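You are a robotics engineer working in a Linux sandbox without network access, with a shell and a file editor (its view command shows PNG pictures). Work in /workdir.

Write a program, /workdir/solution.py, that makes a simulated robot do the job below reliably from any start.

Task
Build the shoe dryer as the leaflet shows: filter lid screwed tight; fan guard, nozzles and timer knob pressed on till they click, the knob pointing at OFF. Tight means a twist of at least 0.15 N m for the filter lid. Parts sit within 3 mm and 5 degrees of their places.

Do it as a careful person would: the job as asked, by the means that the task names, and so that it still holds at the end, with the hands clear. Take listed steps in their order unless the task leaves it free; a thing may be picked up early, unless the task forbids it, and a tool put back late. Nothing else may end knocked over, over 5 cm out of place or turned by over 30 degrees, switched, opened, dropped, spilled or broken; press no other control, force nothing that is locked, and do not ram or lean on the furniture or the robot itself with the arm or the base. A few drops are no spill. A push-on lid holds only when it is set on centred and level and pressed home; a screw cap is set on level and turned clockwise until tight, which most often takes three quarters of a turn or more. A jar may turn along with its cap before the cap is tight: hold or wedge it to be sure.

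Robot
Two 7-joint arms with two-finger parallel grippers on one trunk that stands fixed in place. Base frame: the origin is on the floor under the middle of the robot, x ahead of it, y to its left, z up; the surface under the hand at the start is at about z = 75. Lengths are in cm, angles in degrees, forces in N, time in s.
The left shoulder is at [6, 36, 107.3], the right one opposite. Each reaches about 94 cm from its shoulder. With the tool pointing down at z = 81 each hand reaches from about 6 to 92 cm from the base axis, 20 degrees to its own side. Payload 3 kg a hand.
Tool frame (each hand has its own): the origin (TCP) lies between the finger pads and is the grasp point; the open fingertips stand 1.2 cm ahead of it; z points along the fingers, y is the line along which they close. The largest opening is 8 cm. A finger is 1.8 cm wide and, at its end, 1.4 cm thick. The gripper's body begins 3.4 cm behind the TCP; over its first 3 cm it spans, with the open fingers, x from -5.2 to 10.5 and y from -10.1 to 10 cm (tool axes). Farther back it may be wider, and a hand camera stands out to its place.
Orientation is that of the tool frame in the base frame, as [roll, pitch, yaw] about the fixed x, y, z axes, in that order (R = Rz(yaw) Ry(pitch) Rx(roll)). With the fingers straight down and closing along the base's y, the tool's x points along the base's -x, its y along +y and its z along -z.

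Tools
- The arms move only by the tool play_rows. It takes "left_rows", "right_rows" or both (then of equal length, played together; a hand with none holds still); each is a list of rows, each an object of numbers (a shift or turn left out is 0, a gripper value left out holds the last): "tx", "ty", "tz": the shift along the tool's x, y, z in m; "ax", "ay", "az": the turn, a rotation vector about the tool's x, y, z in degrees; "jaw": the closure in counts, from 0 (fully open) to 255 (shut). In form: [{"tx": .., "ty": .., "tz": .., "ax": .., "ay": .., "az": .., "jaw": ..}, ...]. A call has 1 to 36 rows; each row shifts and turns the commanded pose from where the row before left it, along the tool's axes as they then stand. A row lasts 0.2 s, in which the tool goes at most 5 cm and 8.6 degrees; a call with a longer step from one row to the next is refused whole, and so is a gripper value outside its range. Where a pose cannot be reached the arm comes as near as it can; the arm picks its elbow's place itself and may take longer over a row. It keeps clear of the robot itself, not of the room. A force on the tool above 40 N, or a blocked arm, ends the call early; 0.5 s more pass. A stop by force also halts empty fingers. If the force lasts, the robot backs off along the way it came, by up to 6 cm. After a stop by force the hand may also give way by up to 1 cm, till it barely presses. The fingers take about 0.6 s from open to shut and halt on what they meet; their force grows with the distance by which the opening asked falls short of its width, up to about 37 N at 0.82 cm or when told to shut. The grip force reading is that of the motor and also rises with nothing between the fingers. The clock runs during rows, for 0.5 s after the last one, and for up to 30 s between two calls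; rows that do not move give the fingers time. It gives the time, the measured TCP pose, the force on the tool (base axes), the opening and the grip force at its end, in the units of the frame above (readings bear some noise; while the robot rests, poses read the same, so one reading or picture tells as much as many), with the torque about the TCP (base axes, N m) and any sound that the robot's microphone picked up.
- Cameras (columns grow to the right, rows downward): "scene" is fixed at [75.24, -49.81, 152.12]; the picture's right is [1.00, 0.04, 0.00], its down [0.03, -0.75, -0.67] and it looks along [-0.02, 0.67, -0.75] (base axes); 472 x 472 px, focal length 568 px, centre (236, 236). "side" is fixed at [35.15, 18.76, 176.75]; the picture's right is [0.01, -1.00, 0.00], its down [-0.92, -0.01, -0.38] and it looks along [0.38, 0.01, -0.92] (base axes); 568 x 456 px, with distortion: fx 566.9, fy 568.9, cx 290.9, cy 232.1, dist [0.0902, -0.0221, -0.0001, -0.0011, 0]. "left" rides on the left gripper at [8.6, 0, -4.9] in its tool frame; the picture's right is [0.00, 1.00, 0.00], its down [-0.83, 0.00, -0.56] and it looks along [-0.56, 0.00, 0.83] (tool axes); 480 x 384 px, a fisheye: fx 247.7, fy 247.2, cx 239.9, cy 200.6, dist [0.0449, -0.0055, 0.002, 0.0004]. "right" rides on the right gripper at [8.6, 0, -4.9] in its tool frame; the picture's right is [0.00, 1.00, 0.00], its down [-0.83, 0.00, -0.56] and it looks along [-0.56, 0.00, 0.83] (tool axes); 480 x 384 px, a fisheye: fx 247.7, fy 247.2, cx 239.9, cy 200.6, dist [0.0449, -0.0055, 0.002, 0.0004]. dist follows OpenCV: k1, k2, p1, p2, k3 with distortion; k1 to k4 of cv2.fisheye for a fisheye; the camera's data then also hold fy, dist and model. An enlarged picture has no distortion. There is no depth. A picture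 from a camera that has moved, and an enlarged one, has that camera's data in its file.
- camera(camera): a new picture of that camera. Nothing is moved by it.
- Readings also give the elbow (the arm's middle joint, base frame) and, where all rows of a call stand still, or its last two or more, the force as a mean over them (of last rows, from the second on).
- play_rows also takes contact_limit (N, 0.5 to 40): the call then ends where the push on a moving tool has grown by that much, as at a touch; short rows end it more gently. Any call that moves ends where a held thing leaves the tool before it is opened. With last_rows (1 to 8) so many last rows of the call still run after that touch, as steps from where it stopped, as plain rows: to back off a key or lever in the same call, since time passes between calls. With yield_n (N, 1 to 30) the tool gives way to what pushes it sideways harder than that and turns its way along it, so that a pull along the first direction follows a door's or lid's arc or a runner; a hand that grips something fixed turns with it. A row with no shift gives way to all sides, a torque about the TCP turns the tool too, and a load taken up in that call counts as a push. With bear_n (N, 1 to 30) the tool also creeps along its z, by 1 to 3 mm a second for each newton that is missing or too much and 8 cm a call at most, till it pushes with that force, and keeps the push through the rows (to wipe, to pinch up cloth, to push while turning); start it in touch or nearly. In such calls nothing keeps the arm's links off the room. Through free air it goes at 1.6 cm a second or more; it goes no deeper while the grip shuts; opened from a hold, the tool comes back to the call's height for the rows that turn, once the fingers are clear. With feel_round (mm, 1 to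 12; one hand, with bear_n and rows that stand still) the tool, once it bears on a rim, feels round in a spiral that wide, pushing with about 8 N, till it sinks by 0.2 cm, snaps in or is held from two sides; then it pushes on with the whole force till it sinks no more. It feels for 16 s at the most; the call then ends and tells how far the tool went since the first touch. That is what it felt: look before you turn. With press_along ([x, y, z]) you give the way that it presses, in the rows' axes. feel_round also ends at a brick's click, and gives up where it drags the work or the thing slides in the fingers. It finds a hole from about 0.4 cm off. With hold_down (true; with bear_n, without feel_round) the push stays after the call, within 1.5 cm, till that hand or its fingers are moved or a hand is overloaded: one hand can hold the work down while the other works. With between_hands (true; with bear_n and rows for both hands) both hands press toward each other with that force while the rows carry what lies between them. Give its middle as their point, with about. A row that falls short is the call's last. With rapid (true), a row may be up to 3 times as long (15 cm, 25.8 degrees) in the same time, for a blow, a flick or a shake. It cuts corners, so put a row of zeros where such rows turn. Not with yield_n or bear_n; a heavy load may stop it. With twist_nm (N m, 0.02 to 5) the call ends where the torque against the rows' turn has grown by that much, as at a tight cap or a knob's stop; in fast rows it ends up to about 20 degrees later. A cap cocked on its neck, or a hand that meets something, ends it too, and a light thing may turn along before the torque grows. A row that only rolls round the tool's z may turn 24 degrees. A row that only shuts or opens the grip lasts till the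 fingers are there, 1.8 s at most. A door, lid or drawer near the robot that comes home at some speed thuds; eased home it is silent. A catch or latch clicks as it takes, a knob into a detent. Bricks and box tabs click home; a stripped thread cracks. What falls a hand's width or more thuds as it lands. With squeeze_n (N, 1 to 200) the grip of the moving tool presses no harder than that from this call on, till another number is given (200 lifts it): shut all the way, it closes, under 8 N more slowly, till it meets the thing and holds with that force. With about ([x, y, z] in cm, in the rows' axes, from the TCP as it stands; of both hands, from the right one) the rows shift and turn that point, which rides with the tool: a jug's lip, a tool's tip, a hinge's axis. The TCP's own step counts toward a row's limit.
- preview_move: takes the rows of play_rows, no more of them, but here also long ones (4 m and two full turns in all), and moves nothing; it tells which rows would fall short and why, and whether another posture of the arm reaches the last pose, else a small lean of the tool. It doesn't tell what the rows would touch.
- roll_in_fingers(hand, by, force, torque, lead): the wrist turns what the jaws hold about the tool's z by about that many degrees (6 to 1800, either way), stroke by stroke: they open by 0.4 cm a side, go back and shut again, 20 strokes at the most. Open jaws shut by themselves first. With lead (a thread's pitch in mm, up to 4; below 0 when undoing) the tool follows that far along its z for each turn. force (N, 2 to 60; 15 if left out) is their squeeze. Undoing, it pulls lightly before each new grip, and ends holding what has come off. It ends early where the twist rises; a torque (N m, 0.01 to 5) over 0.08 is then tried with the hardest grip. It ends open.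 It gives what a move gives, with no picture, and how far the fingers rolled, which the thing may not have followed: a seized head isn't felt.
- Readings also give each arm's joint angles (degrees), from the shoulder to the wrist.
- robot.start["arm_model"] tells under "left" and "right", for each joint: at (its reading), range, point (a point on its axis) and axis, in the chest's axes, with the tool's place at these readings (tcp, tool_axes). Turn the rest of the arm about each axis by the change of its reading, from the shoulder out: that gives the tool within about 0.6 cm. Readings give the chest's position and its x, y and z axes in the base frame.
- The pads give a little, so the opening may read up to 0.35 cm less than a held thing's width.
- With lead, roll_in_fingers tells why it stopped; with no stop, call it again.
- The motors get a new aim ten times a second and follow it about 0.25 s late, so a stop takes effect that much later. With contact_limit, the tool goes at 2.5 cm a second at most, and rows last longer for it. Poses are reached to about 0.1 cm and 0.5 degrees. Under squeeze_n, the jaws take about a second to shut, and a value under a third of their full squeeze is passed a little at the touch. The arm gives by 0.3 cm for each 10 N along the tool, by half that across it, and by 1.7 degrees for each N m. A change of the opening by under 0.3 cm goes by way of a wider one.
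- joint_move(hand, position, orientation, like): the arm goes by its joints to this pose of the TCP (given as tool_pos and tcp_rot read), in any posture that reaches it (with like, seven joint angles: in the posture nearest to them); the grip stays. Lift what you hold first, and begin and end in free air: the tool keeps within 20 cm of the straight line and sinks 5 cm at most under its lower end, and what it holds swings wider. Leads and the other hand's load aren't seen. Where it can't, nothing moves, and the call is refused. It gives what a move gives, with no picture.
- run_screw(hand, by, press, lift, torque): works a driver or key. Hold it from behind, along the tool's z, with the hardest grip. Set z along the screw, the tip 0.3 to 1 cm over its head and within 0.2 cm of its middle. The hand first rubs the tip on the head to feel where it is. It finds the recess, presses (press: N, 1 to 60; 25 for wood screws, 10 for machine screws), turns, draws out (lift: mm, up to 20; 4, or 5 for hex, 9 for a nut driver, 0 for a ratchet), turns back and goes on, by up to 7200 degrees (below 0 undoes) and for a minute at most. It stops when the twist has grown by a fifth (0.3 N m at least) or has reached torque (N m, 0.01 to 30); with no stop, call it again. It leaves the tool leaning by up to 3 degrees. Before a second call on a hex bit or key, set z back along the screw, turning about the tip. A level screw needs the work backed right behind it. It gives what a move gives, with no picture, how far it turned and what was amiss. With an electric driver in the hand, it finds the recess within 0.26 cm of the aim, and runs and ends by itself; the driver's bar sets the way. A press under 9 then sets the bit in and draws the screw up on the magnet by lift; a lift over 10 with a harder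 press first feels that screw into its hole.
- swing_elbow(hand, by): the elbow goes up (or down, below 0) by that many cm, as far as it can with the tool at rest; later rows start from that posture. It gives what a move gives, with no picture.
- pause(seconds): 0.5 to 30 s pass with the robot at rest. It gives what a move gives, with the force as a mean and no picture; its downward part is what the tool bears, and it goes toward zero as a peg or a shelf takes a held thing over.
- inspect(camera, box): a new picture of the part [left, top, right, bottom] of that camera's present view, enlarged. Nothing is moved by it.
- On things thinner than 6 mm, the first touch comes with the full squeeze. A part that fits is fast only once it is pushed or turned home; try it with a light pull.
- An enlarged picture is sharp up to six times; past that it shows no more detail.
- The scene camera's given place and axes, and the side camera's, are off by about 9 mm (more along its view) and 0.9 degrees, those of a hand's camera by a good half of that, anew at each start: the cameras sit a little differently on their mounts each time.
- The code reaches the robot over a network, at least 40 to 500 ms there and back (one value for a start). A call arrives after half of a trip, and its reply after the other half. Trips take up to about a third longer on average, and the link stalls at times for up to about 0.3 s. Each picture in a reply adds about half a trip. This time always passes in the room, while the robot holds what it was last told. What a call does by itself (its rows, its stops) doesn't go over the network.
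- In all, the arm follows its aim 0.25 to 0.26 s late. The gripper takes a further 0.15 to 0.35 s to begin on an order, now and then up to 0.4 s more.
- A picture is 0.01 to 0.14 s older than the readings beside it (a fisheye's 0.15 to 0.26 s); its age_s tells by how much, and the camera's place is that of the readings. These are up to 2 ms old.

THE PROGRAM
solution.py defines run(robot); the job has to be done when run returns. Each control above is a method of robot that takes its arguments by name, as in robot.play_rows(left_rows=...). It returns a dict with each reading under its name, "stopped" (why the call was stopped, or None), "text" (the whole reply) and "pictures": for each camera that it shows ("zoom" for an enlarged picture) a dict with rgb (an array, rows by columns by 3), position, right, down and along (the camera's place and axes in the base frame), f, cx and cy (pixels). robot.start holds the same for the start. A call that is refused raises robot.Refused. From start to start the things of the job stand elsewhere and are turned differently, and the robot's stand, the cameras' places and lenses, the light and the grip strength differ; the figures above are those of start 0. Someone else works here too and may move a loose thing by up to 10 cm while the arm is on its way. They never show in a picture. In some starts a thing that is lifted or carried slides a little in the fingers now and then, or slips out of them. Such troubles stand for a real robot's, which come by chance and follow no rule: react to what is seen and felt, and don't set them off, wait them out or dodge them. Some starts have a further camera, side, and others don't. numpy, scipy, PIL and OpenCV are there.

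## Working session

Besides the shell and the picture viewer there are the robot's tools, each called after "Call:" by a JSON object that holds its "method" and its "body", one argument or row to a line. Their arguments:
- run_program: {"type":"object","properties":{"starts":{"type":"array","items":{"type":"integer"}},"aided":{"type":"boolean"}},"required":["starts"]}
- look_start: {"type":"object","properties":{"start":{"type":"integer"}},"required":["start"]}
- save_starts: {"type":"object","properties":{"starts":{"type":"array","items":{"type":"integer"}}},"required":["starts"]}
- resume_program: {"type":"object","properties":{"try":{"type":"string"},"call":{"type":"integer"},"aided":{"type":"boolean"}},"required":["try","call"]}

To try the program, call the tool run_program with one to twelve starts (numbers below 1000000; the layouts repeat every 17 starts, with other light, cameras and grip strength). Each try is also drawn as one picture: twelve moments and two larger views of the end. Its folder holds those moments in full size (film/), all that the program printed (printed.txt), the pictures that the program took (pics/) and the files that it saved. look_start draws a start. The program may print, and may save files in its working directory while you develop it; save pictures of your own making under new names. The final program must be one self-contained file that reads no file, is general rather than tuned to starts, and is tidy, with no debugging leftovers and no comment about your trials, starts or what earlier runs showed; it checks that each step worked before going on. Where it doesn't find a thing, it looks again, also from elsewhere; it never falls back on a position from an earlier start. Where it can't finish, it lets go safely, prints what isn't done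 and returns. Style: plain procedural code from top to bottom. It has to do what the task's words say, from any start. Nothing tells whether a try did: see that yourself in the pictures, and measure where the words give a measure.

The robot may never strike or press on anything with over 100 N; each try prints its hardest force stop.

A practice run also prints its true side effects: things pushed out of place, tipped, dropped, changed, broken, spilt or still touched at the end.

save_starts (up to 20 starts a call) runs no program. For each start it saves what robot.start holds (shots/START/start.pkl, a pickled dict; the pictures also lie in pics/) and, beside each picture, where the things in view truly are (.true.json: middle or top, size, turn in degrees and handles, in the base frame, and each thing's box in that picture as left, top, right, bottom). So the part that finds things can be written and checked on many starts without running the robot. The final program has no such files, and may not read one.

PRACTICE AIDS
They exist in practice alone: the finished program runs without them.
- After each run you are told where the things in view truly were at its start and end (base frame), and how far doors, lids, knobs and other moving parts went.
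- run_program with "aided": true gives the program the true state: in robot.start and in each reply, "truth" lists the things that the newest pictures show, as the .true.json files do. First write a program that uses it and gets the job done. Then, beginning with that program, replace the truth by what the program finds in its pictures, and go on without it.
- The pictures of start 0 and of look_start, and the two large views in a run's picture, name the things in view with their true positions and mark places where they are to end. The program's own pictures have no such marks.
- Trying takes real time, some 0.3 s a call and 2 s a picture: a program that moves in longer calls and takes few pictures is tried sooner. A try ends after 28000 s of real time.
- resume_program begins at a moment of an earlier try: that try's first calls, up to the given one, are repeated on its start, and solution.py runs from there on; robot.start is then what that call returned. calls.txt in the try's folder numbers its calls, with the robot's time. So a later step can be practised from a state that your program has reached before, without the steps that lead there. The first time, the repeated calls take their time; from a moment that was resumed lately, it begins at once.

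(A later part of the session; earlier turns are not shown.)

```bash
cd /workdir; cat src/c_plan.py src/d_move.py
```

```text
# ---------------------------------------------------------------- room for the arm

TOOL_DOWN = np.diag([-1.0, 1.0, -1.0])
PAD = np.array([0.0, 0.0, 0.3])
HOVER = 7.0
DETOUR = 3.0  # the cost of setting a part down on the way, as against that of awkward poses


def tool_axes(lean, spin):
    """Tool orientations: spun about the vertical, then leant by a horizontal rotation vector."""
    return turn(lean) @ turn(np.multiply.outer(spin, UP)) @ TOOL_DOWN


def lean_and_spin(axes):
    back = -axes[..., 2]
    lean = unit(np.cross(UP, back)) * angle_between(UP, back)[..., None]
    upright = turn(-lean) @ axes
    return lean, np.degrees(np.arctan2(-upright[..., 1, 0], -upright[..., 0, 0]))


def tilted(spin, tilt):
    """The tool spun about the vertical and tilted towards its camera's side."""
    return turn(np.multiply.outer(spin, UP)) @ turn(np.multiply.outer(tilt, [0, -1, 0])) @ TOOL_DOWN


def arm_posture(hand, positions, axes):
    """Balls (middles, radii) round the wrist and forearm, and the cost of each pose for the joints."""
    side, finger = SIDES[hand], axes[..., 2]
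    flange = positions - 20.7 * finger
    forearm = flange - S.shoulder[hand]
    for _ in range(4):
        offset = unit(forearm - dot(forearm, finger)[:, None] * finger)
        wrist = flange - 8.8 * offset
        reach = np.linalg.norm(wrist - S.shoulder[hand], axis=1, keepdims=True)
        line = (wrist - S.shoulder[hand]) / reach
        droop = np.arccos(np.clip((reach ** 2 + 39.3 ** 2 - 32.7 ** 2) / (2 * reach * 39.3), -1, 1)) + 0.21
        forearm = line * np.cos(droop) + unit(line * line[:, 2:] - UP) * np.sin(droop)
    bulge = side * np.cross(finger, offset)
    twist = angle_between(bulge, side * np.cross(forearm, UP))
    roll = side * np.degrees(np.arctan2(-dot(offset, axes[..., 1]), -dot(offset, axes[..., 0])))
    roll = (roll + 225) % 360 - 225
    cost = (ramp(reach[:, 0], 67, 71) ** 2 + ramp(twist, 30, 70) + ramp(angle_between(forearm, finger), 30, 10)
            + 0.5 * ramp(abs(roll), 20, 200))
    middles = np.stack([wrist, wrist + 8 * bulge, wrist + 8 * bulge - 8 * forearm, wrist + 6 * bulge - 15 * forearm,
                        wrist + bulge - 23 * forearm, wrist + 4.4 * offset, flange, flange + 4 * finger, flange + 8 * finger], 1)
    beyond = middles - PARKED[-side]
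    possible = ((reach[:, 0] < 70.8) & (twist < 70) & (angle_between(forearm, finger) > 10) & (roll > -195) & (roll < 107)
                & ((beyond[..., 0] > 18) | (side * beyond[..., 1] > 22)).all(1))
    return middles, np.array([6.6, 6.2, 5.8, 6.0, 7.5, 6.0, 5.2, 4.9, 4.8]), np.where(possible, cost, np.inf)


def hand_points(opening, travel=0.0):
    """Points on the gripper's boxes, each with its margin, which is 0 on the fingers."""
    points = []
    for i, (low, high) in enumerate(hand_boxes(opening, travel)):
        ticks = [np.linspace(a, b, int(np.ceil((b - a) / (1.0 if i > 3 else 1.9))) + 1) for a, b in zip(low, high)]
        grid = np.stack(np.meshgrid(*ticks), -1).reshape(-1, 3)
        grid = grid[((grid == low) | (grid == high)).sum(1) + (grid[:, 2] == high[2]) >= 2 + (grid[:, 2] == low[2])]
        points.append(np.c_[grid, np.full(len(grid), 0.0 if i > 3 else 0.2)])
    return np.vstack(points)


def load_points(kind, hold):
    """Points on a held part in the tool frame, each with its margin, and room for it to slide down."""
    side = unit(np.cross(hold.axis, [0, 1, 0]))
    rim = turn(np.outer(np.arange(0, 360, 45), hold.axis)) @ side * width_of(kind) / 2
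    points = np.vstack([hold.foot + rim + level * hold.axis for level in np.arange(-1.5, height_of(kind), 1.5)])
    return np.c_[points, np.full(len(points), 0.3)]


def block(middle, top, radius=0.0, half=(0.0, 0.0), yaw=0.0, lean=0.0):
    """An obstacle: a box with rounded corners that reaches from the floor up to `top`."""
    return [middle[0], middle[1], top, radius, half[0], half[1], np.radians(yaw), np.tan(np.radians(lean))]


def part_block(part):
    radius, height = width_of(part.kind) / 2, height_of(part.kind)
    middle, level = middle_of(part.kind, part), np.hypot(*part.axis[:2])
    top = middle[2] + depth_of(part.kind, -part.axis)
    if level < 0.5:
        return block(middle, top, radius + level * height / 2)
    half = level * height / 2 + abs(part.axis[2]) * radius, radius
    return block(middle, top, 0, half, np.degrees(np.arctan2(part.axis[1], part.axis[0])))


def obstacles(parts):
    """These parts and, after them, all that stays in its place. The table comes last."""
    leaflet = S.leaflet[:2] + turn(S.leaflet[2] * UP)[:2, 0] * 14.5
    blocks = [block(leaflet, 104, 0, (15, LEAFLET_HALF + 2), S.leaflet[2], LEAFLET_LEAN), block((70, S.wall + 50), 300, 0, (99, 50))]
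    if S.base is not None:
        blocks += [block(S.base, DECK, 0.5, BASE_HALF - 0.5, S.base[2]), block(on_deck(STUD), DECK + 4.4, 0.6),
                   block(on_deck(FAN), DECK + 2.6, 0.6), block(on_deck(TIMER), DECK + 1.5, 0.6)]
        blocks += [block(on_deck(place), DECK + 2.45, 2.0) for place in SOCKETS]
    return np.array([part_block(part) for part in parts] + blocks + S.fixtures + [block((70, 20), TABLE, 0, (99, 99))])


def others(part):
    return [other for other in S.parts if other is not part]


def gaps(points, margins, blocks):
    """For each row of points, its least distance from each obstacle, as far as that is under 15."""
    least = np.full((len(points), len(blocks)), 15.0)
    x, y, z = np.moveaxis(points, -1, 0).astype(np.float32)
    lowest = z.min(0, initial=300) - margins
    for i, (bx, by, top, radius, half_x, half_y, yaw, lean) in enumerate(blocks.astype(np.float32)):
        near = lowest < top + 3
        dx, dy, above = x[:, near] - bx, y[:, near] - by, z[:, near] - top
        u = abs(dx * np.cos(yaw) + dy * np.sin(yaw) - lean * (z[:, near] - TABLE)) - half_x
        v = abs(dy * np.cos(yaw) - dx * np.sin(yaw)) - half_y
        aside = np.sqrt(u.clip(0) ** 2 + v.clip(0) ** 2) + np.maximum(u, v).clip(None, 0) - radius
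        gap = np.sqrt(aside.clip(0) ** 2 + above.clip(0) ** 2) + np.maximum(aside, above).clip(None, 0)
        least[:, i] = (gap - margins[near]).min(1, initial=15)
    return least


def room_round(hand, positions, axes, points, blocks, support=-np.inf):
    """The room that each tool pose leaves to each obstacle. The fingers may come close to what is
    no higher than `support`."""
    balls, radii, _ = arm_posture(hand, positions, axes)
    world, tips = positions[:, None] + points[:, :3] @ axes.transpose(0, 2, 1), points[:, 3] == 0
    above = world[:, tips, 2].min(1, keepdims=True) > support
    finger_room = gaps(world[:, tips], points[tips, 3], blocks) + 9 * above * (blocks[:, 2] < support + 0.7)
    return np.minimum.reduce([gaps(balls, radii, blocks), gaps(world[:, ~tips], points[~tips, 3], blocks), finger_room])


def aloft(positions, height, pull):
    """Positions raised to a height and drawn towards the table's front middle."""
    inward = unit(([45, 15, 0] - positions) * [1, 1, 0])
    return positions + pull * inward + (height - positions[..., 2:]) * UP


def work_costs(hand, positions, axes, points, parts, support, rise, movable):
    """Cost of tool poses at which a part is taken or set down, coming from `rise` above, and for
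    each the number of a loose part that has to be moved first, else -1."""
    cost = np.max([arm_posture(hand, at, axes)[2] for at in (positions, positions + rise * UP, aloft(positions, 101, 5))], 0)
    blocks, possible = obstacles(parts), np.isfinite(cost)
    room = np.zeros((len(cost), len(blocks)))
    room[possible] = room_round(hand, positions[possible], axes[possible], points, blocks, support)
    loose = np.r_[[movable and part.place is None for part in parts], np.zeros(room.shape[1] - len(parts))] > 0
    in_way = loose & (room < 0.3)
    left = np.where(in_way, 9, room).min(1)
    cost = np.where(left > 0.15, cost + 3 * ramp(left, 1.2, 0.15) ** 2 + DETOUR * in_way.sum(1), np.inf)
    return cost, np.where(in_way.any(1), np.where(in_way, room, 9).argmin(1), -1)


# ---------------------------------------------------------------- planning a transfer

def standing(part):
    return abs(part.axis[2]) > 0.97


def threaded(part, other):
    """Whether two parts share their upright axis."""
    return np.linalg.norm((part.foot - other.foot)[:2]) < 0.8 and min(part.axis[2], other.axis[2]) > 0.97


def pick_options(hand, part, rolls=(0,), shift=0.0, square=True):
    """Ways to take a part. The hand is tilted about the closing line and rolled about the line across
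    that. It stands `shift` off the part's middle, so that one finger draws it in. A grip that is not
    square to the part's axis only serves to carry it as it lies."""
    kind, width, height = part.kind, width_of(part.kind), height_of(part.kind)
    grips, tilts = JOINS[kind].grips, np.arange(-48, 49, 6)
    if part.axis[2] < 0.97:
        high = max(grips[-1], 1.6)
        grips, tilts = [high, height / 2, height - high], np.arange(-64, 65, 4 if square else 16)
    spins = np.arange(-180, 180, 6) + np.degrees(np.arctan2(part.axis[1], part.axis[0]))
    spin, tilt, roll, grip = (values.ravel() for values in np.meshgrid(spins, tilts, rolls, grips))
    axes = tilted(spin, tilt) @ turn(np.outer(roll, [1, 0, 0]))
    sideways, skew, inward = (part.axis @ axes).T
    overhang = np.where(inward < 0, height - grip, grip)
    most_skew = (0.25 if standing(part) else 0.05) if square else (0.6 if kind == "tube" else 1.1)
    usable = (abs(skew) < most_skew) & ((overhang < 3.2) | (abs(inward) < 0.5))
    axes, tilt, roll, grip, sideways, skew, inward = (v[usable] for v in (axes, tilt, roll, grip, sideways, skew, inward))
    opening = min((width if square else np.hypot(width, height)) + 1.3 + 2 * abs(shift), 8.0)
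    rise_x, rise_y, rise_z = abs(axes[:, 2].T)
    pads = part.foot + grip[:, None] * part.axis + shift * axes[:, :, 1] * [1, 1, 0]
    pads[:, 2] = np.maximum(pads[:, 2], part.level + 0.2 + 0.9 * (rise_x + rise_z) + (opening / 2 + 1.4) * rise_y)
    grip, chord = (pads - part.foot) @ part.axis, 0.9 / np.maximum(abs(sideways), abs(inward)).clip(0.7)
    overlap = np.minimum(height - grip, chord) + np.minimum(grip, chord) - width / 2 * abs(skew) * square
    positions, points = pads - axes @ PAD, hand_points(opening, opening - width)
    parts = [other for other in others(part) if not threaded(part, other)]
    cost, blocker = work_costs(hand, positions, axes, points, parts, part.level, HOVER, True)
    cost += (tilt / 35) ** 2 + abs(roll) / 10 + abs(shift) / 2 + 2 * abs(skew) + ramp(overlap, 1.3, 0.6)
    for tried in S.tried:
        if tried.hand == hand and np.linalg.norm(tried.middle - middle_of(kind, part)) < 1.5:
            cost += 1.5 * ramp(angle_between(axes[:, :, 0], tried.axes[:, 0]), 40, 0)
    return [Record(cost=cost[i], hand=hand, part=part, middle=middle_of(kind, part), position=positions[i], axes=axes[i],
                   opening=opening, square=square, blocker=parts[blocker[i]] if blocker[i] >= 0 else None)
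            for i in np.nonzero(np.isfinite(cost) & (overlap > 0.6))[0]]


def hold_of(pick, position, axes):
    """A part's pose in the frame of a tool that has closed on it there."""
    part, across = pick.part, np.array([1, 0, 1])
    foot, axis = (part.foot - position) @ axes, part.axis @ axes
    grip = dot(PAD - foot, axis)
    gripped, axis = (foot + grip * axis) * across, unit(axis * across) if pick.square else axis
    return Record(part=part, foot=gripped - grip * axis, axis=axis, arrow=part.arrow @ axes, opening=pick.opening)


def place_option(hand, hold, goal, near=None):
    """The cheapest way to bring a held part to a goal; turning away from the axes `near` costs more."""
    kind, leaning = hold.part.kind, TOOL_DOWN @ hold.axis
    hinge, polar = unit(np.cross(leaning, UP) + [0, 1e-9, 0]), angle_between(leaning, UP)
    spins = np.arange(-180, 180, 6)
    if goal.arrow is not None:
        arrow = turn(hinge * polar) @ TOOL_DOWN @ hold.arrow
        spins = np.degrees([np.arctan2(goal.arrow[1], goal.arrow[0]) - np.arctan2(arrow[1], arrow[0])])
    spin, lean = (values.ravel() for values in np.meshgrid(spins, goal.leans))
    axes = turn(np.outer(spin, UP)) @ turn(np.outer(polar - lean, hinge)) @ TOOL_DOWN
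    middles = goal.foot + np.outer(depth_of(kind, axes @ hold.axis), UP)
    positions = middles - axes @ middle_of(kind, hold)
    parts = [other for other in others(hold.part) if not threaded(goal, other)]
    points = hand_points(hold.opening, hold.opening - width_of(kind))
    cost = work_costs(hand, positions, axes, points, parts, goal.foot[2], goal.rise, False)[0]
    cost += abs(lean - goal.leans[0]) / 7 + np.where(abs(polar - lean) > (3 if kind == "lid" and goal.place else 66), np.inf, 0)
    if goal.place is None:
        spine = middles[:, None] + (axes @ hold.axis)[:, None] * np.linspace(-0.5, 0.5, 5)[:, None] * height_of(kind)
        cost += 3 * ramp(gaps(spine, np.full(5, width_of(kind) / 2), obstacles(parts)[:-1]).min(1), 3, 0)
    if near is not None:
        cost += Rotation.from_matrix(axes @ near.T).magnitude() * 3
    best = cost.argmin()
    return Record(cost=cost[best], position=positions[best], axes=axes[best])


def goal_for(kind, place):
    """Where a part is let go of. A collar slides down the rest of its tube by itself."""
    join = JOINS[kind]
    entry = 3.0 if kind == "collar" else join.entry
    return Record(place=place, foot=on_deck(place, join.seat + join.entry - entry), axis=UP, leans=[0], entry=entry,
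                  rise=entry + 3.5, arrow=turn(S.base[2] * UP)[:, 0] if kind == "knob" else None)


def free_spots(part, leans):
    """Goals on the bare table in front of the base, the roomiest first. `leans` are the angles from
    upright at which the part may be set down there, the best first."""
    feet = np.array([(x, y, TABLE) for x in range(45, 60, 3) for y in range(-12, 43, 3)])
    room = gaps(feet[:, None], np.zeros(1), obstacles(others(part))[:-1]).min(1)
    spots = []
    for i in np.argsort(np.linalg.norm(feet - part.foot, axis=1) / 20 - np.minimum(room, 13)):
        if room[i] > 4 and all(np.linalg.norm(spot.foot - feet[i]) > 8 for spot in spots):
            spots.append(Record(place=None, foot=feet[i], axis=UP, leans=leans, rise=4.0, arrow=None))
    return spots[:5]


def best_transfer(picks, goals, limit=99):
    """The cheapest of these picks that also brings its part to one of the goals for less than `limit`."""
    best, placings = None, {}
    for goal in goals:
        for pick in sorted(picks, key=lambda pick: pick.cost)[:600]:
            if pick.cost >= limit:
                break
            hold = hold_of(pick, pick.position, pick.axes)
            key = id(goal), pick.hand, *np.r_[hold.foot, hold.axis * 3, hold.arrow * 9 * (goal.arrow is not None)].round(1)
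            if key not in placings:
                placings[key] = place_option(pick.hand, hold, goal).cost
            if pick.cost + placings[key] < limit:
                best, limit = Record(pick=pick, goal=goal), pick.cost + placings[key]
        limit -= 1.5 * (best is not None)
    return best


def plan_aside(part):
    """A transfer to a free spot that leaves a part upright or, failing that, easier to stand up: an
    upturned part is laid on its side, and one that lies in a tight corner is carried out as it lies."""
    polar = angle_between(part.axis, UP)
    aims = [([90, 98] if polar > 135 else [0] if part.kind == "tube" else [0, 7, 14], True)]
    if polar > 45:
        aims += [([90 * round(polar / 90)], square) for square in (True, False)]
    for leans, square in aims:
        picks = [pick for hand in SIDES for pick in pick_options(hand, part, square=square)]
        plan = best_transfer(picks, free_spots(part, leans))
        if plan is None or plan.pick.cost > DETOUR:
            rolls = [-10, -5, 0, 5, 10] if standing(part) else [-21, -14, -7, 0, 7, 14, 21]
            shifts = (-1.8, 0, 1.8) if square and width_of(part.kind) < 3.2 else (0,)
            picks = [pick for hand in SIDES for shift in shifts for pick in pick_options(hand, part, rolls, shift, square)]
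            plan = best_transfer(picks, free_spots(part, leans))
        if plan is not None:
            return plan


def plan_transfer(parts, goal):
    """The next transfer towards getting one of these parts to the goal: straight there, to a spot
    where it can be gripped anew, or of another part out of the way."""
    picks = [pick for part in parts if part.axis[2] > 0.999 for hand in SIDES for pick in pick_options(hand, part)]
    easiest = min(picks, key=lambda pick: pick.cost, default=Record(part=parts[0], cost=99))
    plan = best_transfer(picks, [goal], min(easiest.cost, DETOUR) + DETOUR + 1.5 + len(S.tried) / 2) or plan_aside(easiest.part)
    for _ in range(3):
        if plan is None or plan.pick.blocker is None:
            break
        plan = plan_aside(plan.pick.blocker)
    if plan is None or plan.pick.blocker is not None:
        raise Mishap(f"there is no way to take the {parts[0].kind}")
    return plan


# ---------------------------------------------------------------- moving

def call(control, **arguments):
    try:
        return getattr(S.robot, control)(**arguments)
    except S.robot.Refused as refusal:
        raise Mishap(f"{control} was refused: {refusal}")


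def act(control, **arguments):
    S.reply = call(control, **arguments)
    heard = " ".join(line for line in S.reply["text"].split("\n") if line.startswith("heard"))
    if "snap" in heard or "pop" in heard:
        S.clicked = heard.rfind("snap") > heard.rfind("pop")
    return S.reply["stopped"]


def play(hand, rows, **options):
    return act("play_rows", **{hand + "_rows": rows}, **options)


def tool(hand):
    return np.array(S.reply[hand + "_tool_pos"]), Rotation.from_euler("xyz", S.reply[hand + "_tcp_rot"], degrees=True).as_matrix()


def opening_of(hand):
    return S.reply[hand + "_opening"]


def jaw(opening):
    return float(np.clip(255 * (1 - opening / 8), 0, 255))


def check_grip(hand):
    if S.held and opening_of(hand) < S.held.width - 0.6:
        act("pause", seconds=1)
        S.held.width = opening_of(hand)
        if S.held.width < 0.8:
            lost, S.held = S.held.part, None
            S.parts = others(lost)
            raise Mishap(f"the {lost.kind} slipped out")


def leg(start, end, step, long_way=False):
    """Tool poses from one to another, between which place, lean and spin change evenly."""
    (lean, spin), (last_lean, last_spin) = lean_and_spin(start[1]), lean_and_spin(end[1])
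    sweep = (last_spin - spin + 180) % 360 - 180
    sweep -= 360 * np.sign(sweep) * long_way
    count = max(np.linalg.norm(end[0] - start[0]) / step, (abs(sweep) + np.linalg.norm(last_lean - lean)) / 8)
    share = np.linspace(0, 1, int(count) + 2)
    return start[0] + np.outer(share, end[0] - start[0]), tool_axes(lean + np.outer(share, last_lean - lean), spin + share * sweep)


def move(hand, position, axes, step=4.0, opening=None, **options):
    """Goes in a straight line. Tells why it stopped short, if it did."""
    positions, frames = leg(tool(hand), (position, axes), step)
    shifts = np.einsum("nij,ni->nj", frames[:-1], np.diff(positions, axis=0)) / 100
    turns = Rotation.from_matrix(frames[:-1].transpose(0, 2, 1) @ frames[1:]).as_rotvec(degrees=True)
    rows = [dict(zip(("tx", "ty", "tz", "ax", "ay", "az"), map(float, row))) for row in np.c_[shifts, turns]]
    if opening is not None:
        rows[0]["jaw"] = jaw(opening)
    for first in range(0, len(rows), 36):
        stopped = play(hand, rows[first:first + 36], **options)
        check_grip(hand)
        if stopped:
            return stopped


def go(hand, position, axes, **options):
    """A move that must get there."""
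    stopped = move(hand, position, axes, **options)
    if stopped or np.linalg.norm(tool(hand)[0] - position) > 2.5 or angle_between(tool(hand)[1].T, axes.T).max() > 12:
        raise Mishap(f"the {hand} arm did not get there: {stopped}")


def shift_by(hand, way, limit):
    """A slow move that ends at a touch. Tells why it stopped short, if it did."""
    position, axes = tool(hand)
    return move(hand, position + way, axes, step=0.45, contact_limit=limit)


def steer(hand, position, axes, point, away, stages, tolerance):
    """Nears a pose from the side `away`, each stage that far from it, and makes up for the arm's errors
    at a point of the tool frame. Stages after the second are only run as needed. Tells of a touch."""
    for i, distance in enumerate(stages):
        now, frame = tool(hand)
        error = position + axes @ point + distance * away - now - frame @ point
        aside, twist = error - dot(error, away) * away, Rotation.from_matrix(axes @ frame.T).as_rotvec(degrees=True)
        if i > 1 and np.linalg.norm(aside) < tolerance and np.linalg.norm(twist) < 0.9:
            break
        gain = 1.0 if i < 2 else 0.7
        aim = turn(gain * twist) @ frame
        if move(hand, now + (frame - aim) @ point + error - (1 - gain) * aside, aim, step=0.45, contact_limit=4):
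            return True
    return False


def bulk(hand, opening):
    """Points on the hand and its load, and the obstacles to them."""
    points = hand_points(max(opening, opening_of(hand)))
    if S.held is None:
        return points, obstacles(S.parts)
    return np.vstack([points, load_points(S.held.part.kind, S.held)]), obstacles(others(S.held.part))


def route(hand, start, end, points, blocks):
    """Tool poses on the shortest way up, across and down that is clear and within reach."""
    needed = room_round(hand, *map(np.array, zip(start, end)), points, blocks).clip(None, 2.0).min(0) - 0.2
    routes = []
    for rise in (0, 3, 6, 10, 14, 18, 22, 27):
        for pull in (0, 5, 12, 24):
            first, last = [(aloft(p, max(start[0][2], end[0][2]) + rise, pull), frame) for p, frame in (start, end)]
            for long_way in (False, True):
                stages = [(start, first, False), (first, last, long_way), (last, end, False)]
                routes.append([leg(a, b, 2.0, way) for a, b, way in stages if a is first or np.linalg.norm(a[0] - b[0]) > 0.5])
    best, fewest = None, 3
    for legs in sorted(routes, key=lambda legs: sum(len(positions) for positions, _ in legs)):
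        poses = [np.concatenate(column) for column in zip(*legs)]
        awkward = np.isinf(arm_posture(hand, *poses)[2])
        faults = np.where(np.cumprod(awkward), 0.1, awkward).sum()
        if faults < fewest:
            faults += (room_round(hand, *poses, points, blocks) < needed).any(1).sum()
        if faults < fewest:
            best, fewest = legs, faults
        if faults == 0:
            break
    if best is None:
        raise Mishap(f"no clear way for the {hand} arm")
    return [(positions[i], frames[i]) for positions, frames in best
            for i in np.linspace(0, len(positions) - 1, len(positions) // 14 + 2).astype(int)[1:]]


def raise_elbow(hand):
    """The room for the arm is reckoned with the elbow right over the line from shoulder to wrist."""
    position, axes = tool(hand)
    wrist = arm_posture(hand, position[None], axes[None])[0][0, 0]
    if abs(dot(S.reply[hand + "_elbow"] - S.shoulder[hand], unit(np.cross(wrist - S.shoulder[hand], UP)))) > 6:
        act("swing_elbow", hand=hand, by=15)


def travel(hand, position, axes, opening=None):
    """Goes anywhere, with the other arm out of the way."""
    if S.working not in (hand, None):
        park(S.working)
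    S.working = hand
    for pose in route(hand, tool(hand), (position, axes), *bulk(hand, opening or 0)):
        go(hand, *pose, opening=opening)
        raise_elbow(hand)


def park(hand):
    travel(hand, PARKED[SIDES[hand]], TOOL_DOWN)
    S.working = None


def bear(hand, force, rows=4, **options):
    """Pushes straight down with this force."""
    return play(hand, [{}] * rows, bear_n=force, press_along=[float(v) for v in -tool(hand)[1][2]], **options)
```

```bash
cd /workdir; cat src/e_find.py src/f_job.py
```

```text
# ---------------------------------------------------------------- finding things

CAMERA = np.array([8.6, 0.0, -4.9])
OVERVIEW = ("left", np.array([66.0, 22.0, 108.0]), TOOL_DOWN)
LEFT_VIEW = ("left", np.array([68.0, 48.0, 102.0]), TOOL_DOWN)
RIGHT_VIEW = ("right", np.array([68.0, -8.0, 102.0]), tilted(10, 0))
ALL_VIEWS = [("left", np.array([50.0, 8.0, 106.0]), TOOL_DOWN), ("left", np.array([50.0, 44.0, 106.0]), TOOL_DOWN),
             LEFT_VIEW, OVERVIEW, ("left", np.array([80.0, 44.0, 106.0]), tilted(-120, -10)),
             RIGHT_VIEW, ("right", np.array([78.0, 0.0, 106.0]), tilted(120, -10))]


def look(hand):
    act("pause", seconds=0.5)
    return develop(call("camera", camera=hand)["pictures"][hand], hand, tool(hand), opening_of(hand))


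def look_closely(pic, point, radius):
    """An enlarged picture round a point, from where `pic` was taken."""
    middle = project(pic, point)
    half = pic.focal[0] * radius / np.linalg.norm(point - pic.position) * np.array([1.25, 1.0])
    middle = np.clip(middle, half + 1, pic.layers.shape[1::-1] - half - 1)
    raw = call("inspect", camera=pic.hand, box=[float(v) for v in np.r_[middle - half, middle + half]])["pictures"]["zoom"]
    return develop(raw, pic.hand, pic.tool, opening_of(pic.hand))


def view_of(target, spin, roll, tilt, distance):
    """The tool pose from which its camera has a point well in view."""
    axes = tilted(spin, tilt) @ turn(np.multiply.outer(roll, [1, 0, 0]))
    return target - axes @ CAMERA - np.asarray(distance)[..., None] * (axes @ [-0.37, 0, 0.93]), axes


def look_from(hand, position, axes):
    """A picture from this pose, or from as much higher as the hand needs to be clear."""
    positions = position + np.outer(np.arange(0, 16, 2), UP)
    frames = np.array([axes] * len(positions))
    room = room_round(hand, positions, frames, *bulk(hand, 8.0)).min(1) - 9 * np.isinf(arm_posture(hand, positions, frames)[2])
    travel(hand, positions[room.clip(None, 2.5).argmax()], axes, None if S.held else 8.0)
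    return look(hand)


def look_at_base(hand):
    if hand == "left":
        return [look_from(hand, *view_of(on_deck((0, 0)), *angles)) for angles in ((-10, -22, 0, 24), (10, 22, 0, 24))]
    return [look_from(hand, *view_of(on_deck((-2, -6)), *angles)) for angles in ((0, -26, 0, 28), (40, 20, 22, 29))]


def look_at_part(part):
    """Two close pictures of a part from different sides."""
    middle = middle_of(part.kind, part)
    rim = middle + np.r_[np.eye(3), -np.eye(3)[:2]] * width_of(part.kind) / 2
    spin, tilt, distance = (v.ravel() for v in np.meshgrid(np.arange(-180, 180, 20), [-30, -15, 0, 12], [19, 23, 27, 32]))
    positions, axes = view_of(middle, spin, 0 * spin, tilt, distance)
    eyes, costs, pics = positions + axes @ CAMERA, {}, []
    covered = np.array([hidden(eye, rim).mean() for eye in eyes])
    for hand in SIDES:
        room = room_round(hand, positions, axes, hand_points(8.0), obstacles(S.parts + [part])).min(1)
        joints = np.maximum(arm_posture(hand, positions, axes)[2], arm_posture(hand, aloft(positions, 104, 5), axes)[2])
        costs[hand] = joints + distance / 8 + 4 * covered + (tilt / 40) ** 2 + np.where(room < 2, np.inf, 0)
    for _ in range(2):
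        hand = min(SIDES, key=lambda hand: costs[hand].min() + (hand != S.working))
        best = costs[hand].argmin()
        travel(hand, positions[best], axes[best], 8.0)
        pics.append(look(hand))
        costs = {hand: cost + 5 * ramp(angle_between(eyes - middle, eyes[best] - middle), 45, 0) for hand, cost in costs.items()}
    return pics


def find_base():
    """Finds the base's place to a few millimetres. Gives the picture."""
    for shift in ((0, 0, 0), (-6, -10, 4), (-6, 12, 4), (8, 0, 0)):
        pic = look_from(OVERVIEW[0], OVERVIEW[1] + shift, OVERVIEW[2])
        base, match = match_base(pic)
        if match > 0.5:
            move_base(base if S.base is None or np.linalg.norm((base - S.base) * [1, 1, 0.25]) > 1 else S.base)
            balance(pic)
            return pic
    raise Mishap("the base is not in sight")


def follow_base():
    pics = [find_base()] + look_at_base("left")
    if fit_base(pics, (0.8, 0.45, 0.3, 0.2, 0.12), False) < 0.25:
        raise Mishap("the base's marks do not fit the pictures")
    S.base_known = True


def get_bearings():
    """Finds the base, the wall, the leaflet and the parts, and measures the cameras' mounts on the base."""
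    pics = [find_base()]
    S.leaflet = match_leaflet(pics)[0]
    pics += look_at_base("left") + [look_from(*LEFT_VIEW), look_from(*RIGHT_VIEW)] + look_at_base("right")
    if fit_base(pics[:3] + pics[5:], (1.2, 0.8, 0.45, 0.3, 0.2, 0.12, 0.1), True) < 0.6:
        raise Mishap("the base's marks do not fit the pictures")
    S.leaflet = match_leaflet(pics[:5])[0]
    wall, match = match_wall(pics[3:4])
    S.wall = wall[1] if match > 0.6 else S.wall
    find_standing_parts(pics)
    S.fixtures = []
    for side in (1, -1):
        on_tray = [part for part in S.parts if part.level == TRAY and side * (part.foot[1] - S.base[1]) > 0]
        for parts, top, rim in ((on_tray, TRAY, 4.3), ([part for part in on_tray if part.kind == "tube"], TRAY + 2.8, 2.3)):
            if parts:
                middle, size, yaw = cv2.minAreaRect(np.array([part.foot[:2] for part in parts], np.float32))
                S.fixtures.append(block(middle, top, 0, np.array(size) / 2 + rim, yaw))


def missing(kind):
    return len(JOINS[kind].places) - sum(part.kind == kind for part in S.parts)


def new_part(kind, foot, axis):
    level = foot[2] + height_of(kind) / 2 * axis[2] - depth_of(kind, axis)
    return Record(kind=kind, foot=foot, axis=axis, level=level, arrow=np.array([1.0, 0, 0]), place=None)


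def level_under(pics, kind, foot):
    """The height of what a part stands on: the deck, a wooden tray or the table."""
    if over_deck(foot):
        return DECK
    ring = np.r_[foot[:2], TRAY] + turn(np.outer(np.arange(0, 360, 10), UP))[:, 0] * (width_of(kind) / 2 + 0.5)
    red, _, blue = np.log(np.concatenate([colours(pic, ring) for pic in pics]) + 0.04).T
    return TRAY if (red - blue > 0.35).sum() > 0.4 * (abs(red - blue) < 0.25).sum() else TABLE


def locate(part, pics):
    """Fits the place and heading of a part that is at rest. Gives the share of its outline that was seen."""
    found = fit(pics, part.kind, part.foot, part.axis, np.diag([0.4, 0.4, 0.001]), np.diag([0.001, 0, 4])[::2],
                height_of(part.kind) / 2)
    part.foot, part.axis = found.foot, part.axis if standing(part) else found.axis
    return found.share


def find_arrow(pic, foot, axis):
    """The way in which the white triangle on the knob points, and how well it matches."""
    ticks = np.arange(-1.8, 1.81, 0.04)
    u, v = np.meshgrid(ticks, ticks, indexing="ij")
    first = unit(np.cross([0, 1, 0], axis))
    frame = np.array([first, np.cross(axis, first)])
    light = colours(pic, foot + height_of("knob") * axis + np.dstack([u, v]) @ frame).min(-1)
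    on_top = (np.hypot(u, v) < 1.4) & np.isfinite(light)
    if on_top.sum() < 2000:
        return first, 0.0
    light = np.where(on_top, light, np.median(light[on_top])).astype(np.float32)
    angles, scores = np.radians(np.arange(0, 360, 1.0)), []
    for c, s in zip(np.cos(angles), np.sin(angles)):
        along, across = (c * u + s * v)[6:-6, 6:-6], (c * v - s * u)[6:-6, 6:-6]
        triangle = ramp(np.minimum(along + 0.1, 0.93 * (0.565 * (1.3 - along) / 1.4 - abs(across))), -0.04, 0.04)
        scores.append(cv2.matchTemplate(light, triangle.astype(np.float32), cv2.TM_CCOEFF_NORMED).max())
    best = angles[np.argmax(scores)]
    return np.array([np.cos(best), np.sin(best)]) @ frame, max(scores)


def read_arrow(pic, foot, axis):
    return find_arrow(look_closely(pic, foot + height_of("knob") * axis, 2.2), foot, axis)


def table_grid():
    """Places all over the table, each at the height of what lies there."""
    feet = np.stack(np.meshgrid(np.arange(38, 102, 0.4), np.arange(-22, S.wall - 1, 0.4), [TRAY - 0.2]), -1).reshape(-1, 3)
    feet[over_deck(feet), 2] = DECK
    return feet[gaps(feet[:, None], np.zeros(1), obstacles([])[:1])[:, 0] > 0]


def find_standing_parts(pics):
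    S.parts, feet, found = [], table_grid(), []
    for kind in JOINS:
        for _, foot, _ in search(pics, kind, feet + height_of(kind) / 2 * UP, np.tile(UP, (len(feet), 1)), missing(kind) + 4):
            near = sorted(pics, key=lambda pic: np.linalg.norm(pic.position - foot))[:4]
            part = new_part(kind, np.r_[foot[:2], level_under(near, kind, foot)], UP)
            share = locate(part, near)
            found.append((rate(near, kind, part.foot[None], part.axis[None])[0] + 0.3 * share, part))
    for rating, part in sorted(found, key=lambda entry: -entry[0]):
        clash = any(np.linalg.norm((part.foot - other.foot)[:2]) < (width_of(part.kind) + width_of(other.kind)) / 2 - 0.5
                    for other in S.parts)
        if rating > 0.6 and missing(part.kind) and not clash:
            S.parts.append(part)
            if part.kind == "knob":
                part.arrow = max((find_arrow(pic, part.foot, UP) for pic in pics), key=lambda arrow: arrow[1])[0]


def search_anyhow(pics, kind, feet, count, limit):
    """Searches for a part that lies, stands or leans near these places, or sits on its mate."""
    axes = unit(S.random.normal(size=(count, 3)) * S.random.choice([[1, 1, 0.02], [1, 1, 1], [0.02, 0.02, 1]], count))
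    middles = S.random.choice(feet, count) + np.outer(depth_of(kind, axes) + S.random.exponential(0.9, count) - 0.3, UP)
    free = gaps(middles[:, None], np.zeros(1), obstacles(S.parts)).min(1) > 0.4
    seated = [on_deck(place, JOINS[kind].seat + height_of(kind) / 2 + rise) for place in free_places(kind) for rise in (0, 0.6)]
    return search(pics, kind, np.vstack([middles[free], *seated]), np.vstack([axes[free], *[UP] * len(seated)]), limit, 5)


def free_places(kind):
    return [place for place in JOINS[kind].places if not any((part.kind, part.place) == (kind, place) for part in S.parts)]


def fit_freely(pics, kind, middle, axis):
    side = unit(np.cross(axis, [0.6, 0.8, 0.001]))
    return fit(pics, kind, middle - height_of(kind) / 2 * axis, axis, np.eye(3) * 0.4,
               np.array([side, np.cross(axis, side)]) * 8, height_of(kind) / 2)


def study(guess):
    """Looks closely where a part seems to be and, if it is there, adds it to the known ones."""
    kind, pics, feet = guess.kind, look_at_part(guess), table_grid()
    near = feet[np.linalg.norm((feet - middle_of(kind, guess))[:, :2], axis=1) < 3 + height_of(kind) / 4]
    poses = [guess] + [new_part(kind, foot, axis) for _, foot, axis in search_anyhow(pics, kind, near, 20000, 2) if len(near)]
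    best = max((fit_freely(pics, kind, middle_of(kind, pose), axis) for pose in poses for axis in (pose.axis, -pose.axis, UP, -UP)),
               key=lambda found: found.support)
    middle = middle_of(kind, best)
    known = kind != "guard" and any(np.linalg.norm(middle - middle_of(other.kind, other)) < 1.2 for other in S.parts)
    if best.share < 0.55 or known:
        return
    axis = best.axis * (-1 if best.axis[2] < -0.1 and kind in ("tube", "filter") else 1)
    axis = UP * np.sign(axis[2]) if abs(axis[2]) > 0.997 else axis
    part = new_part(kind, middle - height_of(kind) / 2 * axis, axis)
    if kind == "knob":
        part.arrow = find_arrow(pics[1], part.foot, axis)[0]
    S.parts.append(part)


def survey():
    """Looks over the whole table and finds the parts that are not where they were."""
    views = ALL_VIEWS if S.working != "right" else ALL_VIEWS[::-1]
    pics = [look_from(hand, position + S.random.uniform(-2, 2, 3), axes) for hand, position, axes in views]
    S.parts = [part for part in S.parts if part.place or rate(pics, part.kind, part.foot[None], part.axis[None])[0] > 0.35]
    for kind in filter(missing, JOINS):
        for _, foot, axis in search_anyhow(pics, kind, table_grid(), 250000, missing(kind) + 3):
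            if missing(kind):
                study(new_part(kind, foot, axis))


# ---------------------------------------------------------------- the job

def held_pose(hand):
    position, axes = tool(hand)
    return position + axes @ S.held.foot, axes @ S.held.axis


def doubt(part, reason):
    """Forgets a part, so that it is looked for anew."""
    S.parts = others(part)
    raise Mishap(f"the {part.kind} {reason}")


def check_place(part, pic):
    """Makes sure that a part is where and as it is thought to be, and notes its exact place."""
    if locate(part, [pic]) < 0.5:
        doubt(part, "is not where it should be")
    if part.kind == "knob" and part.axis[2] > 0.97:
        part.arrow, match = read_arrow(pic, part.foot, part.axis)
        if match < 0.8:
            doubt(part, "does not show its arrow")


def close_on(pick, position):
    hand, part = pick.hand, pick.part
    steer(hand, position, pick.axes, PAD, UP, (3.0, 0.05, 0, 0, 0), 0.12)
    if tool(hand)[0][2] > position[2] + 0.6:
        doubt(part, "could not be reached")
    play(hand, [{"jaw": 255}], squeeze_n=200)
    if opening_of(hand) < 1 or pick.square and abs(opening_of(hand) - width_of(part.kind) + 0.1) > 0.4:
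        play(hand, [{"jaw": jaw(pick.opening)}])
        doubt(part, "was missed by the fingers")
    S.held = hold_of(pick, *tool(hand))
    S.held.width = opening_of(hand)


def take(pick):
    travel(pick.hand, pick.position + HOVER * UP, pick.axes, pick.opening)
    foot, axis = pick.part.foot, pick.part.axis
    check_place(pick.part, look(pick.hand))
    swing = turn(np.degrees(np.cross(axis, pick.part.axis)[2]) * UP)
    pick.axes = swing @ pick.axes
    close_on(pick, pick.part.foot + swing @ (pick.position - foot))


def check_hold(pic):
    """Measures how far the part has slid down, and perhaps shifted or turned, between the fingers.
    Gives the share of its outline that was seen."""
    kind, (position, axes) = S.held.part.kind, pic.tool
    foot, axis = held_pose(pic.hand)
    pivot, slides = dot(position + axes @ PAD - foot, axis), np.arange(0, min(height_of(kind), 3.4), 0.55)
    across, closing, best = unit(np.cross(axes[:, 1], UP)), axes[:, 1], None
    for shift, lean, tips in ((0.001, 0.001, [0]), (0.2, 0.001, [0]), (0.2, 3, [-25, -16, -7, 0, 7, 16, 25])):
        ways = np.array([across * shift, closing * 0.001, UP * 0.3]), np.array([closing * lean, across * 0.001])
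        found = max((fit([pic], kind, foot + pivot * (axis - tipped) - slide * UP, tipped, *ways, pivot, 0.4)
                     for slide in slides for tipped in turn(np.outer(tips, closing)) @ axis), key=lambda found: found.support)
        telling = lean < 1 or kind == "tube" or angle_between(found.axis, axis) > 8
        if best is None or telling and found.support > best.support + 0.25 * abs(best.support) + 25:
            best = found
    if best.share > 0.45:
        S.held.foot, S.held.axis = (best.foot - position) @ axes, best.axis @ axes
        if kind == "knob" and best.axis[2] > 0.9:
            arrow, match = read_arrow(pic, best.foot, best.axis)
            S.held.arrow = arrow @ axes if match > 0.93 else S.held.arrow
    return best.share


def carry(hand, goal):
    """Brings the held part over a goal and looks at it. Gives the tool's pose at the goal."""
    kind, pose = S.held.part.kind, place_option(hand, S.held, goal)
    if np.isfinite(pose.cost):
        aside = unit(pose.axes[:, 0] * [1, 1, 0]) * (2.5 if kind == "tube" and goal.place else 0)
        travel(hand, pose.position + goal.rise * UP + aside, pose.axes)
        pic, axis = look(hand), S.held.axis
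        check_grip(hand)
        if (check_hold(pic) < 0.45 or angle_between(axis, S.held.axis) > 8) and goal.place:
            raise Mishap(f"the {kind} lies askew in the fingers")
        if goal.place and not S.base_checked and not base_in_place(pic):
            S.base_checked, S.base_known = True, False
            raise Mishap("the base seems to have moved")
        pose = place_option(hand, S.held, goal, pose.axes)
    if not np.isfinite(pose.cost):
        raise Mishap(f"the {kind} cannot be set down as it is held")
    return pose


def let_go(hand):
    """Opens the fingers and lifts the hand. Gives a picture of the part."""
    hold = S.held
    hold.part.foot, hold.part.axis = held_pose(hand)
    S.held, S.engaged = None, False
    play(hand, [{"jaw": jaw(hold.opening)}])
    position, axes = tool(hand)
    go(hand, position + HOVER * UP, axes, step=1.5)
    return look(hand)


def put_aside(hand, spot):
    part, pose = S.held.part, carry(hand, spot)
    if not steer(hand, pose.position, pose.axes, S.held.foot, UP, (1.5, 0.8), 0.3):
        shift_by(hand, -3 * UP, 2.5)
    pic = let_go(hand)
    middle, axis = middle_of(part.kind, part), unit(part.axis * ([1, 1, 0] if spot.leans[0] == 90 else UP))
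    part.foot = np.r_[middle[:2], TABLE + depth_of(part.kind, axis)] - height_of(part.kind) / 2 * axis
    part.axis, part.level = axis, TABLE
    check_place(part, pic)


def above_seat(hand, goal):
    return held_pose(hand)[0][2] - goal.foot[2]


def engage(hand, goal, pose):
    """Leads the held part into or over its mate. Where it lands on the rim, it tries a little aside."""
    S.engaged = True
    for aside in [(0, 0), (0.2, 0), (-0.2, 0), (0, 0.2), (0, -0.2), (0.4, 0), (-0.4, 0)]:
        mouth = pose.position + goal.entry * UP + (pose.axes[:, :2] @ aside) * [1, 1, 0]
        touch = steer(hand, mouth, pose.axes, S.held.foot, UP, (1.1, 0.6, 0.45, 0.35, 0.25, 0.2), 0.05)
        if touch or shift_by(hand, -above_seat(hand, goal) * UP, 4):
            bear(hand, 5, yield_n=2)
        if above_seat(hand, goal) < goal.entry - 0.4:
            return
        shift_by(hand, 1.2 * UP, 8)
    S.base_known = False
    raise Mishap(f"the {S.held.part.kind} did not find its way on")


def press_home(hand, goal):
    kind = S.held.part.kind
    join, S.engaged = JOINS[kind], True
    for force in (min(join.push, 8), join.push, join.push, join.push + 4, join.push + 7):
        if above_seat(hand, goal) > 0.9:
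            shift_by(hand, -above_seat(hand, goal) * UP, 4)
        bear(hand, force, yield_n=3)
        if S.clicked if join.clicks else above_seat(hand, goal) < 0.4 and S.reply[hand + "_contact_force"][2] > 2.5:
            return
    raise Mishap(f"the {kind} did not go home")


def screw_tight(hand):
    """Turns the lid till the twist rises. If that comes early, the lid is cocked and is undone."""
    wrist, rolled, tight = S.reply[hand + "_joint angles"][6], 0, False
    while not tight and rolled < 2500:
        tight = "twist" in (act("roll_in_fingers", hand=hand, by=1800, force=20, torque=0.25, lead=1.25) or "")
        rolled += abs(S.reply["fingers rolled"]) + 1
    if not tight or rolled < 600:
        act("roll_in_fingers", hand=hand, by=-1800, force=20, lead=-1.25)
    hold, S.held = S.held, None
    play(hand, [{"jaw": jaw(7)}])
    play(hand, [{"az": SIDES[hand] * (S.reply[hand + "_joint angles"][6] - wrist) / 15}] * 15)
    if not tight or rolled < 600:
        doubt(hold.part, "did not get tight")
    S.held = hold


def finish(pick, goal):
    """Seats the held part, lets go and checks it. A knob is turned to OFF if it points beside it."""
    hand, part, join = pick.hand, pick.part, JOINS[pick.part.kind]
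    seat = on_deck(goal.place, join.seat - LID_TRAVEL * (part.kind == "lid"))
    for _ in range(6):
        if part.kind != "collar":
            press_home(hand, goal)
        if part.kind == "lid":
            screw_tight(hand)
        position, pick.axes = tool(hand)
        pic = let_go(hand)
        found, off = fit([pic], part.kind, seat, UP, np.eye(3) * 0.1, np.eye(3)[:2] * 0.001), 0
        if found.share < join.shows or np.linalg.norm(found.foot - seat) > 0.5:
            doubt(part, "is not in its place")
        part.foot, part.axis, part.level = seat, UP, seat[2]
        if part.kind == "knob":
            part.arrow = read_arrow(pic, found.foot, UP)[0]
            off = np.degrees(np.arctan2(np.cross(part.arrow, goal.arrow)[2], dot(part.arrow, goal.arrow)))
        if abs(off) < 2.5 and (S.clicked or not join.clicks):
            part.place = goal.place
            S.base_known = np.linalg.norm((found.foot - seat)[:2]) < 0.22
            return
        close_on(pick, position)
        steps = int(min(abs(off), 20)) + 1
        row = dict(zip(("ax", "ay", "az"), map(float, tool(hand)[1][2] * np.clip(off, -20, 20) / steps)))
        play(hand, [row] * steps, contact_limit=12)
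    raise Mishap(f"the {part.kind} did not stay as it should")


def transfer(plan, goal):
    pick, hand = plan.pick, plan.pick.hand
    S.tried.append(pick)
    take(pick)
    if plan.goal is goal and threaded(pick.part, goal) and above_seat(hand, goal) < goal.entry - 0.3:
        return finish(pick, goal)
    go(hand, tool(hand)[0] + HOVER * UP, pick.axes, step=1.0)
    if plan.goal is not goal:
        return put_aside(hand, plan.goal)
    engage(hand, goal, carry(hand, goal))
    finish(pick, goal)


def withdraw():
    """Gets the working hand up and empty, whatever it was doing."""
    hand = S.working
    if hand is None:
        return
    stuck = S.held and S.engaged and (S.clicked or shift_by(hand, HOVER * UP, 12))
    S.engaged = False
    if stuck:
        let_go(hand)
    elif tool(hand)[0][2] < 103:
        shift_by(hand, HOVER * UP, 12)
    if S.held:
        polar = angle_between(held_pose(hand)[1], UP)
        spots = [spot for leans in ([0], [90], [180]) for spot in free_spots(S.held.part, leans)]
        put_aside(hand, min(spots, key=lambda spot: place_option(hand, S.held, spot).cost + abs(spot.leans[0] - polar) / 20))


def note_seated(kind):
    """A part that needs neither a click nor a turn may have dropped into its place by itself."""
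    for part in S.parts:
        for place in free_places(kind):
            seat = on_deck(place, JOINS[kind].seat)
            if part.kind == kind != "lid" and not JOINS[kind].clicks and part.axis[2] > 0.99 and np.linalg.norm(part.foot - seat) < 0.4:
                part.foot, part.axis, part.place = seat, UP, place


def install(kind):
    """Fits one more part of a kind, and mends what goes wrong on the way."""
    troubled, places = False, free_places(kind)
    S.base_checked, S.clicked, S.tried = False, False, []
    for _ in range(20):
        try:
            if troubled:
                withdraw()
            if not S.base_known:
                follow_base()
            if troubled or any(map(missing, JOINS)):
                survey()
                note_seated(kind)
            troubled, parts = False, [part for part in S.parts if part.kind == kind and part.place is None]
            if free_places(kind) == places:
                if not parts:
                    raise Mishap(f"no {kind} is in sight")
                goal = goal_for(kind, places[0])
                transfer(plan_transfer(parts, goal), goal)
            if free_places(kind) != places:
                return
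        except Mishap as mishap:
            print(f"Trying again, as {mishap}.")
            troubled = True
    raise Mishap(f"the {kind} could not be fitted")


def persist(action):
    for attempt in range(3):
        try:
            return action()
        except Mishap as mishap:
            if attempt == 2:
                raise
            print(f"Trying again, as {mishap}.")


def stand_clear():
    withdraw()
    park(S.working or "left")


def run(robot):
    S.robot, S.reply, S.random = robot, robot.start, np.random.default_rng(0)
    S.held, S.working, S.engaged, S.clicked, S.base_known = None, "right", False, False, True
    S.shoulder = {hand: np.add(robot.start["arm_model"][hand]["point"][0], robot.start["chest position"]) for hand in SIDES}
    S.mount = {hand: np.zeros(6) for hand in SIDES}
    S.white = {hand: np.float32(170) for hand in SIDES}
    S.base, S.leaflet, S.wall, S.parts = None, np.array([88.0, 22.0, 0.0]), 63.0, []
    S.fixtures = [block((70, 20), TRAY + height_of("tube"), 0, (99, 99))]
    try:
        persist(get_bearings)
        for kind in JOINS:
            while free_places(kind):
                install(kind)
    except Mishap as mishap:
        print(f"Giving up, as {mishap}.")
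    try:
        persist(stand_clear)
    except Mishap as mishap:
        print(f"The hands may not be clear, as {mishap}.")
    undone = [f"{len(free_places(kind))} {kind}" for kind in JOINS if free_places(kind)]
    print("Not fitted: " + ", ".join(undone) + "." if undone else "The shoe dryer is built.")
```

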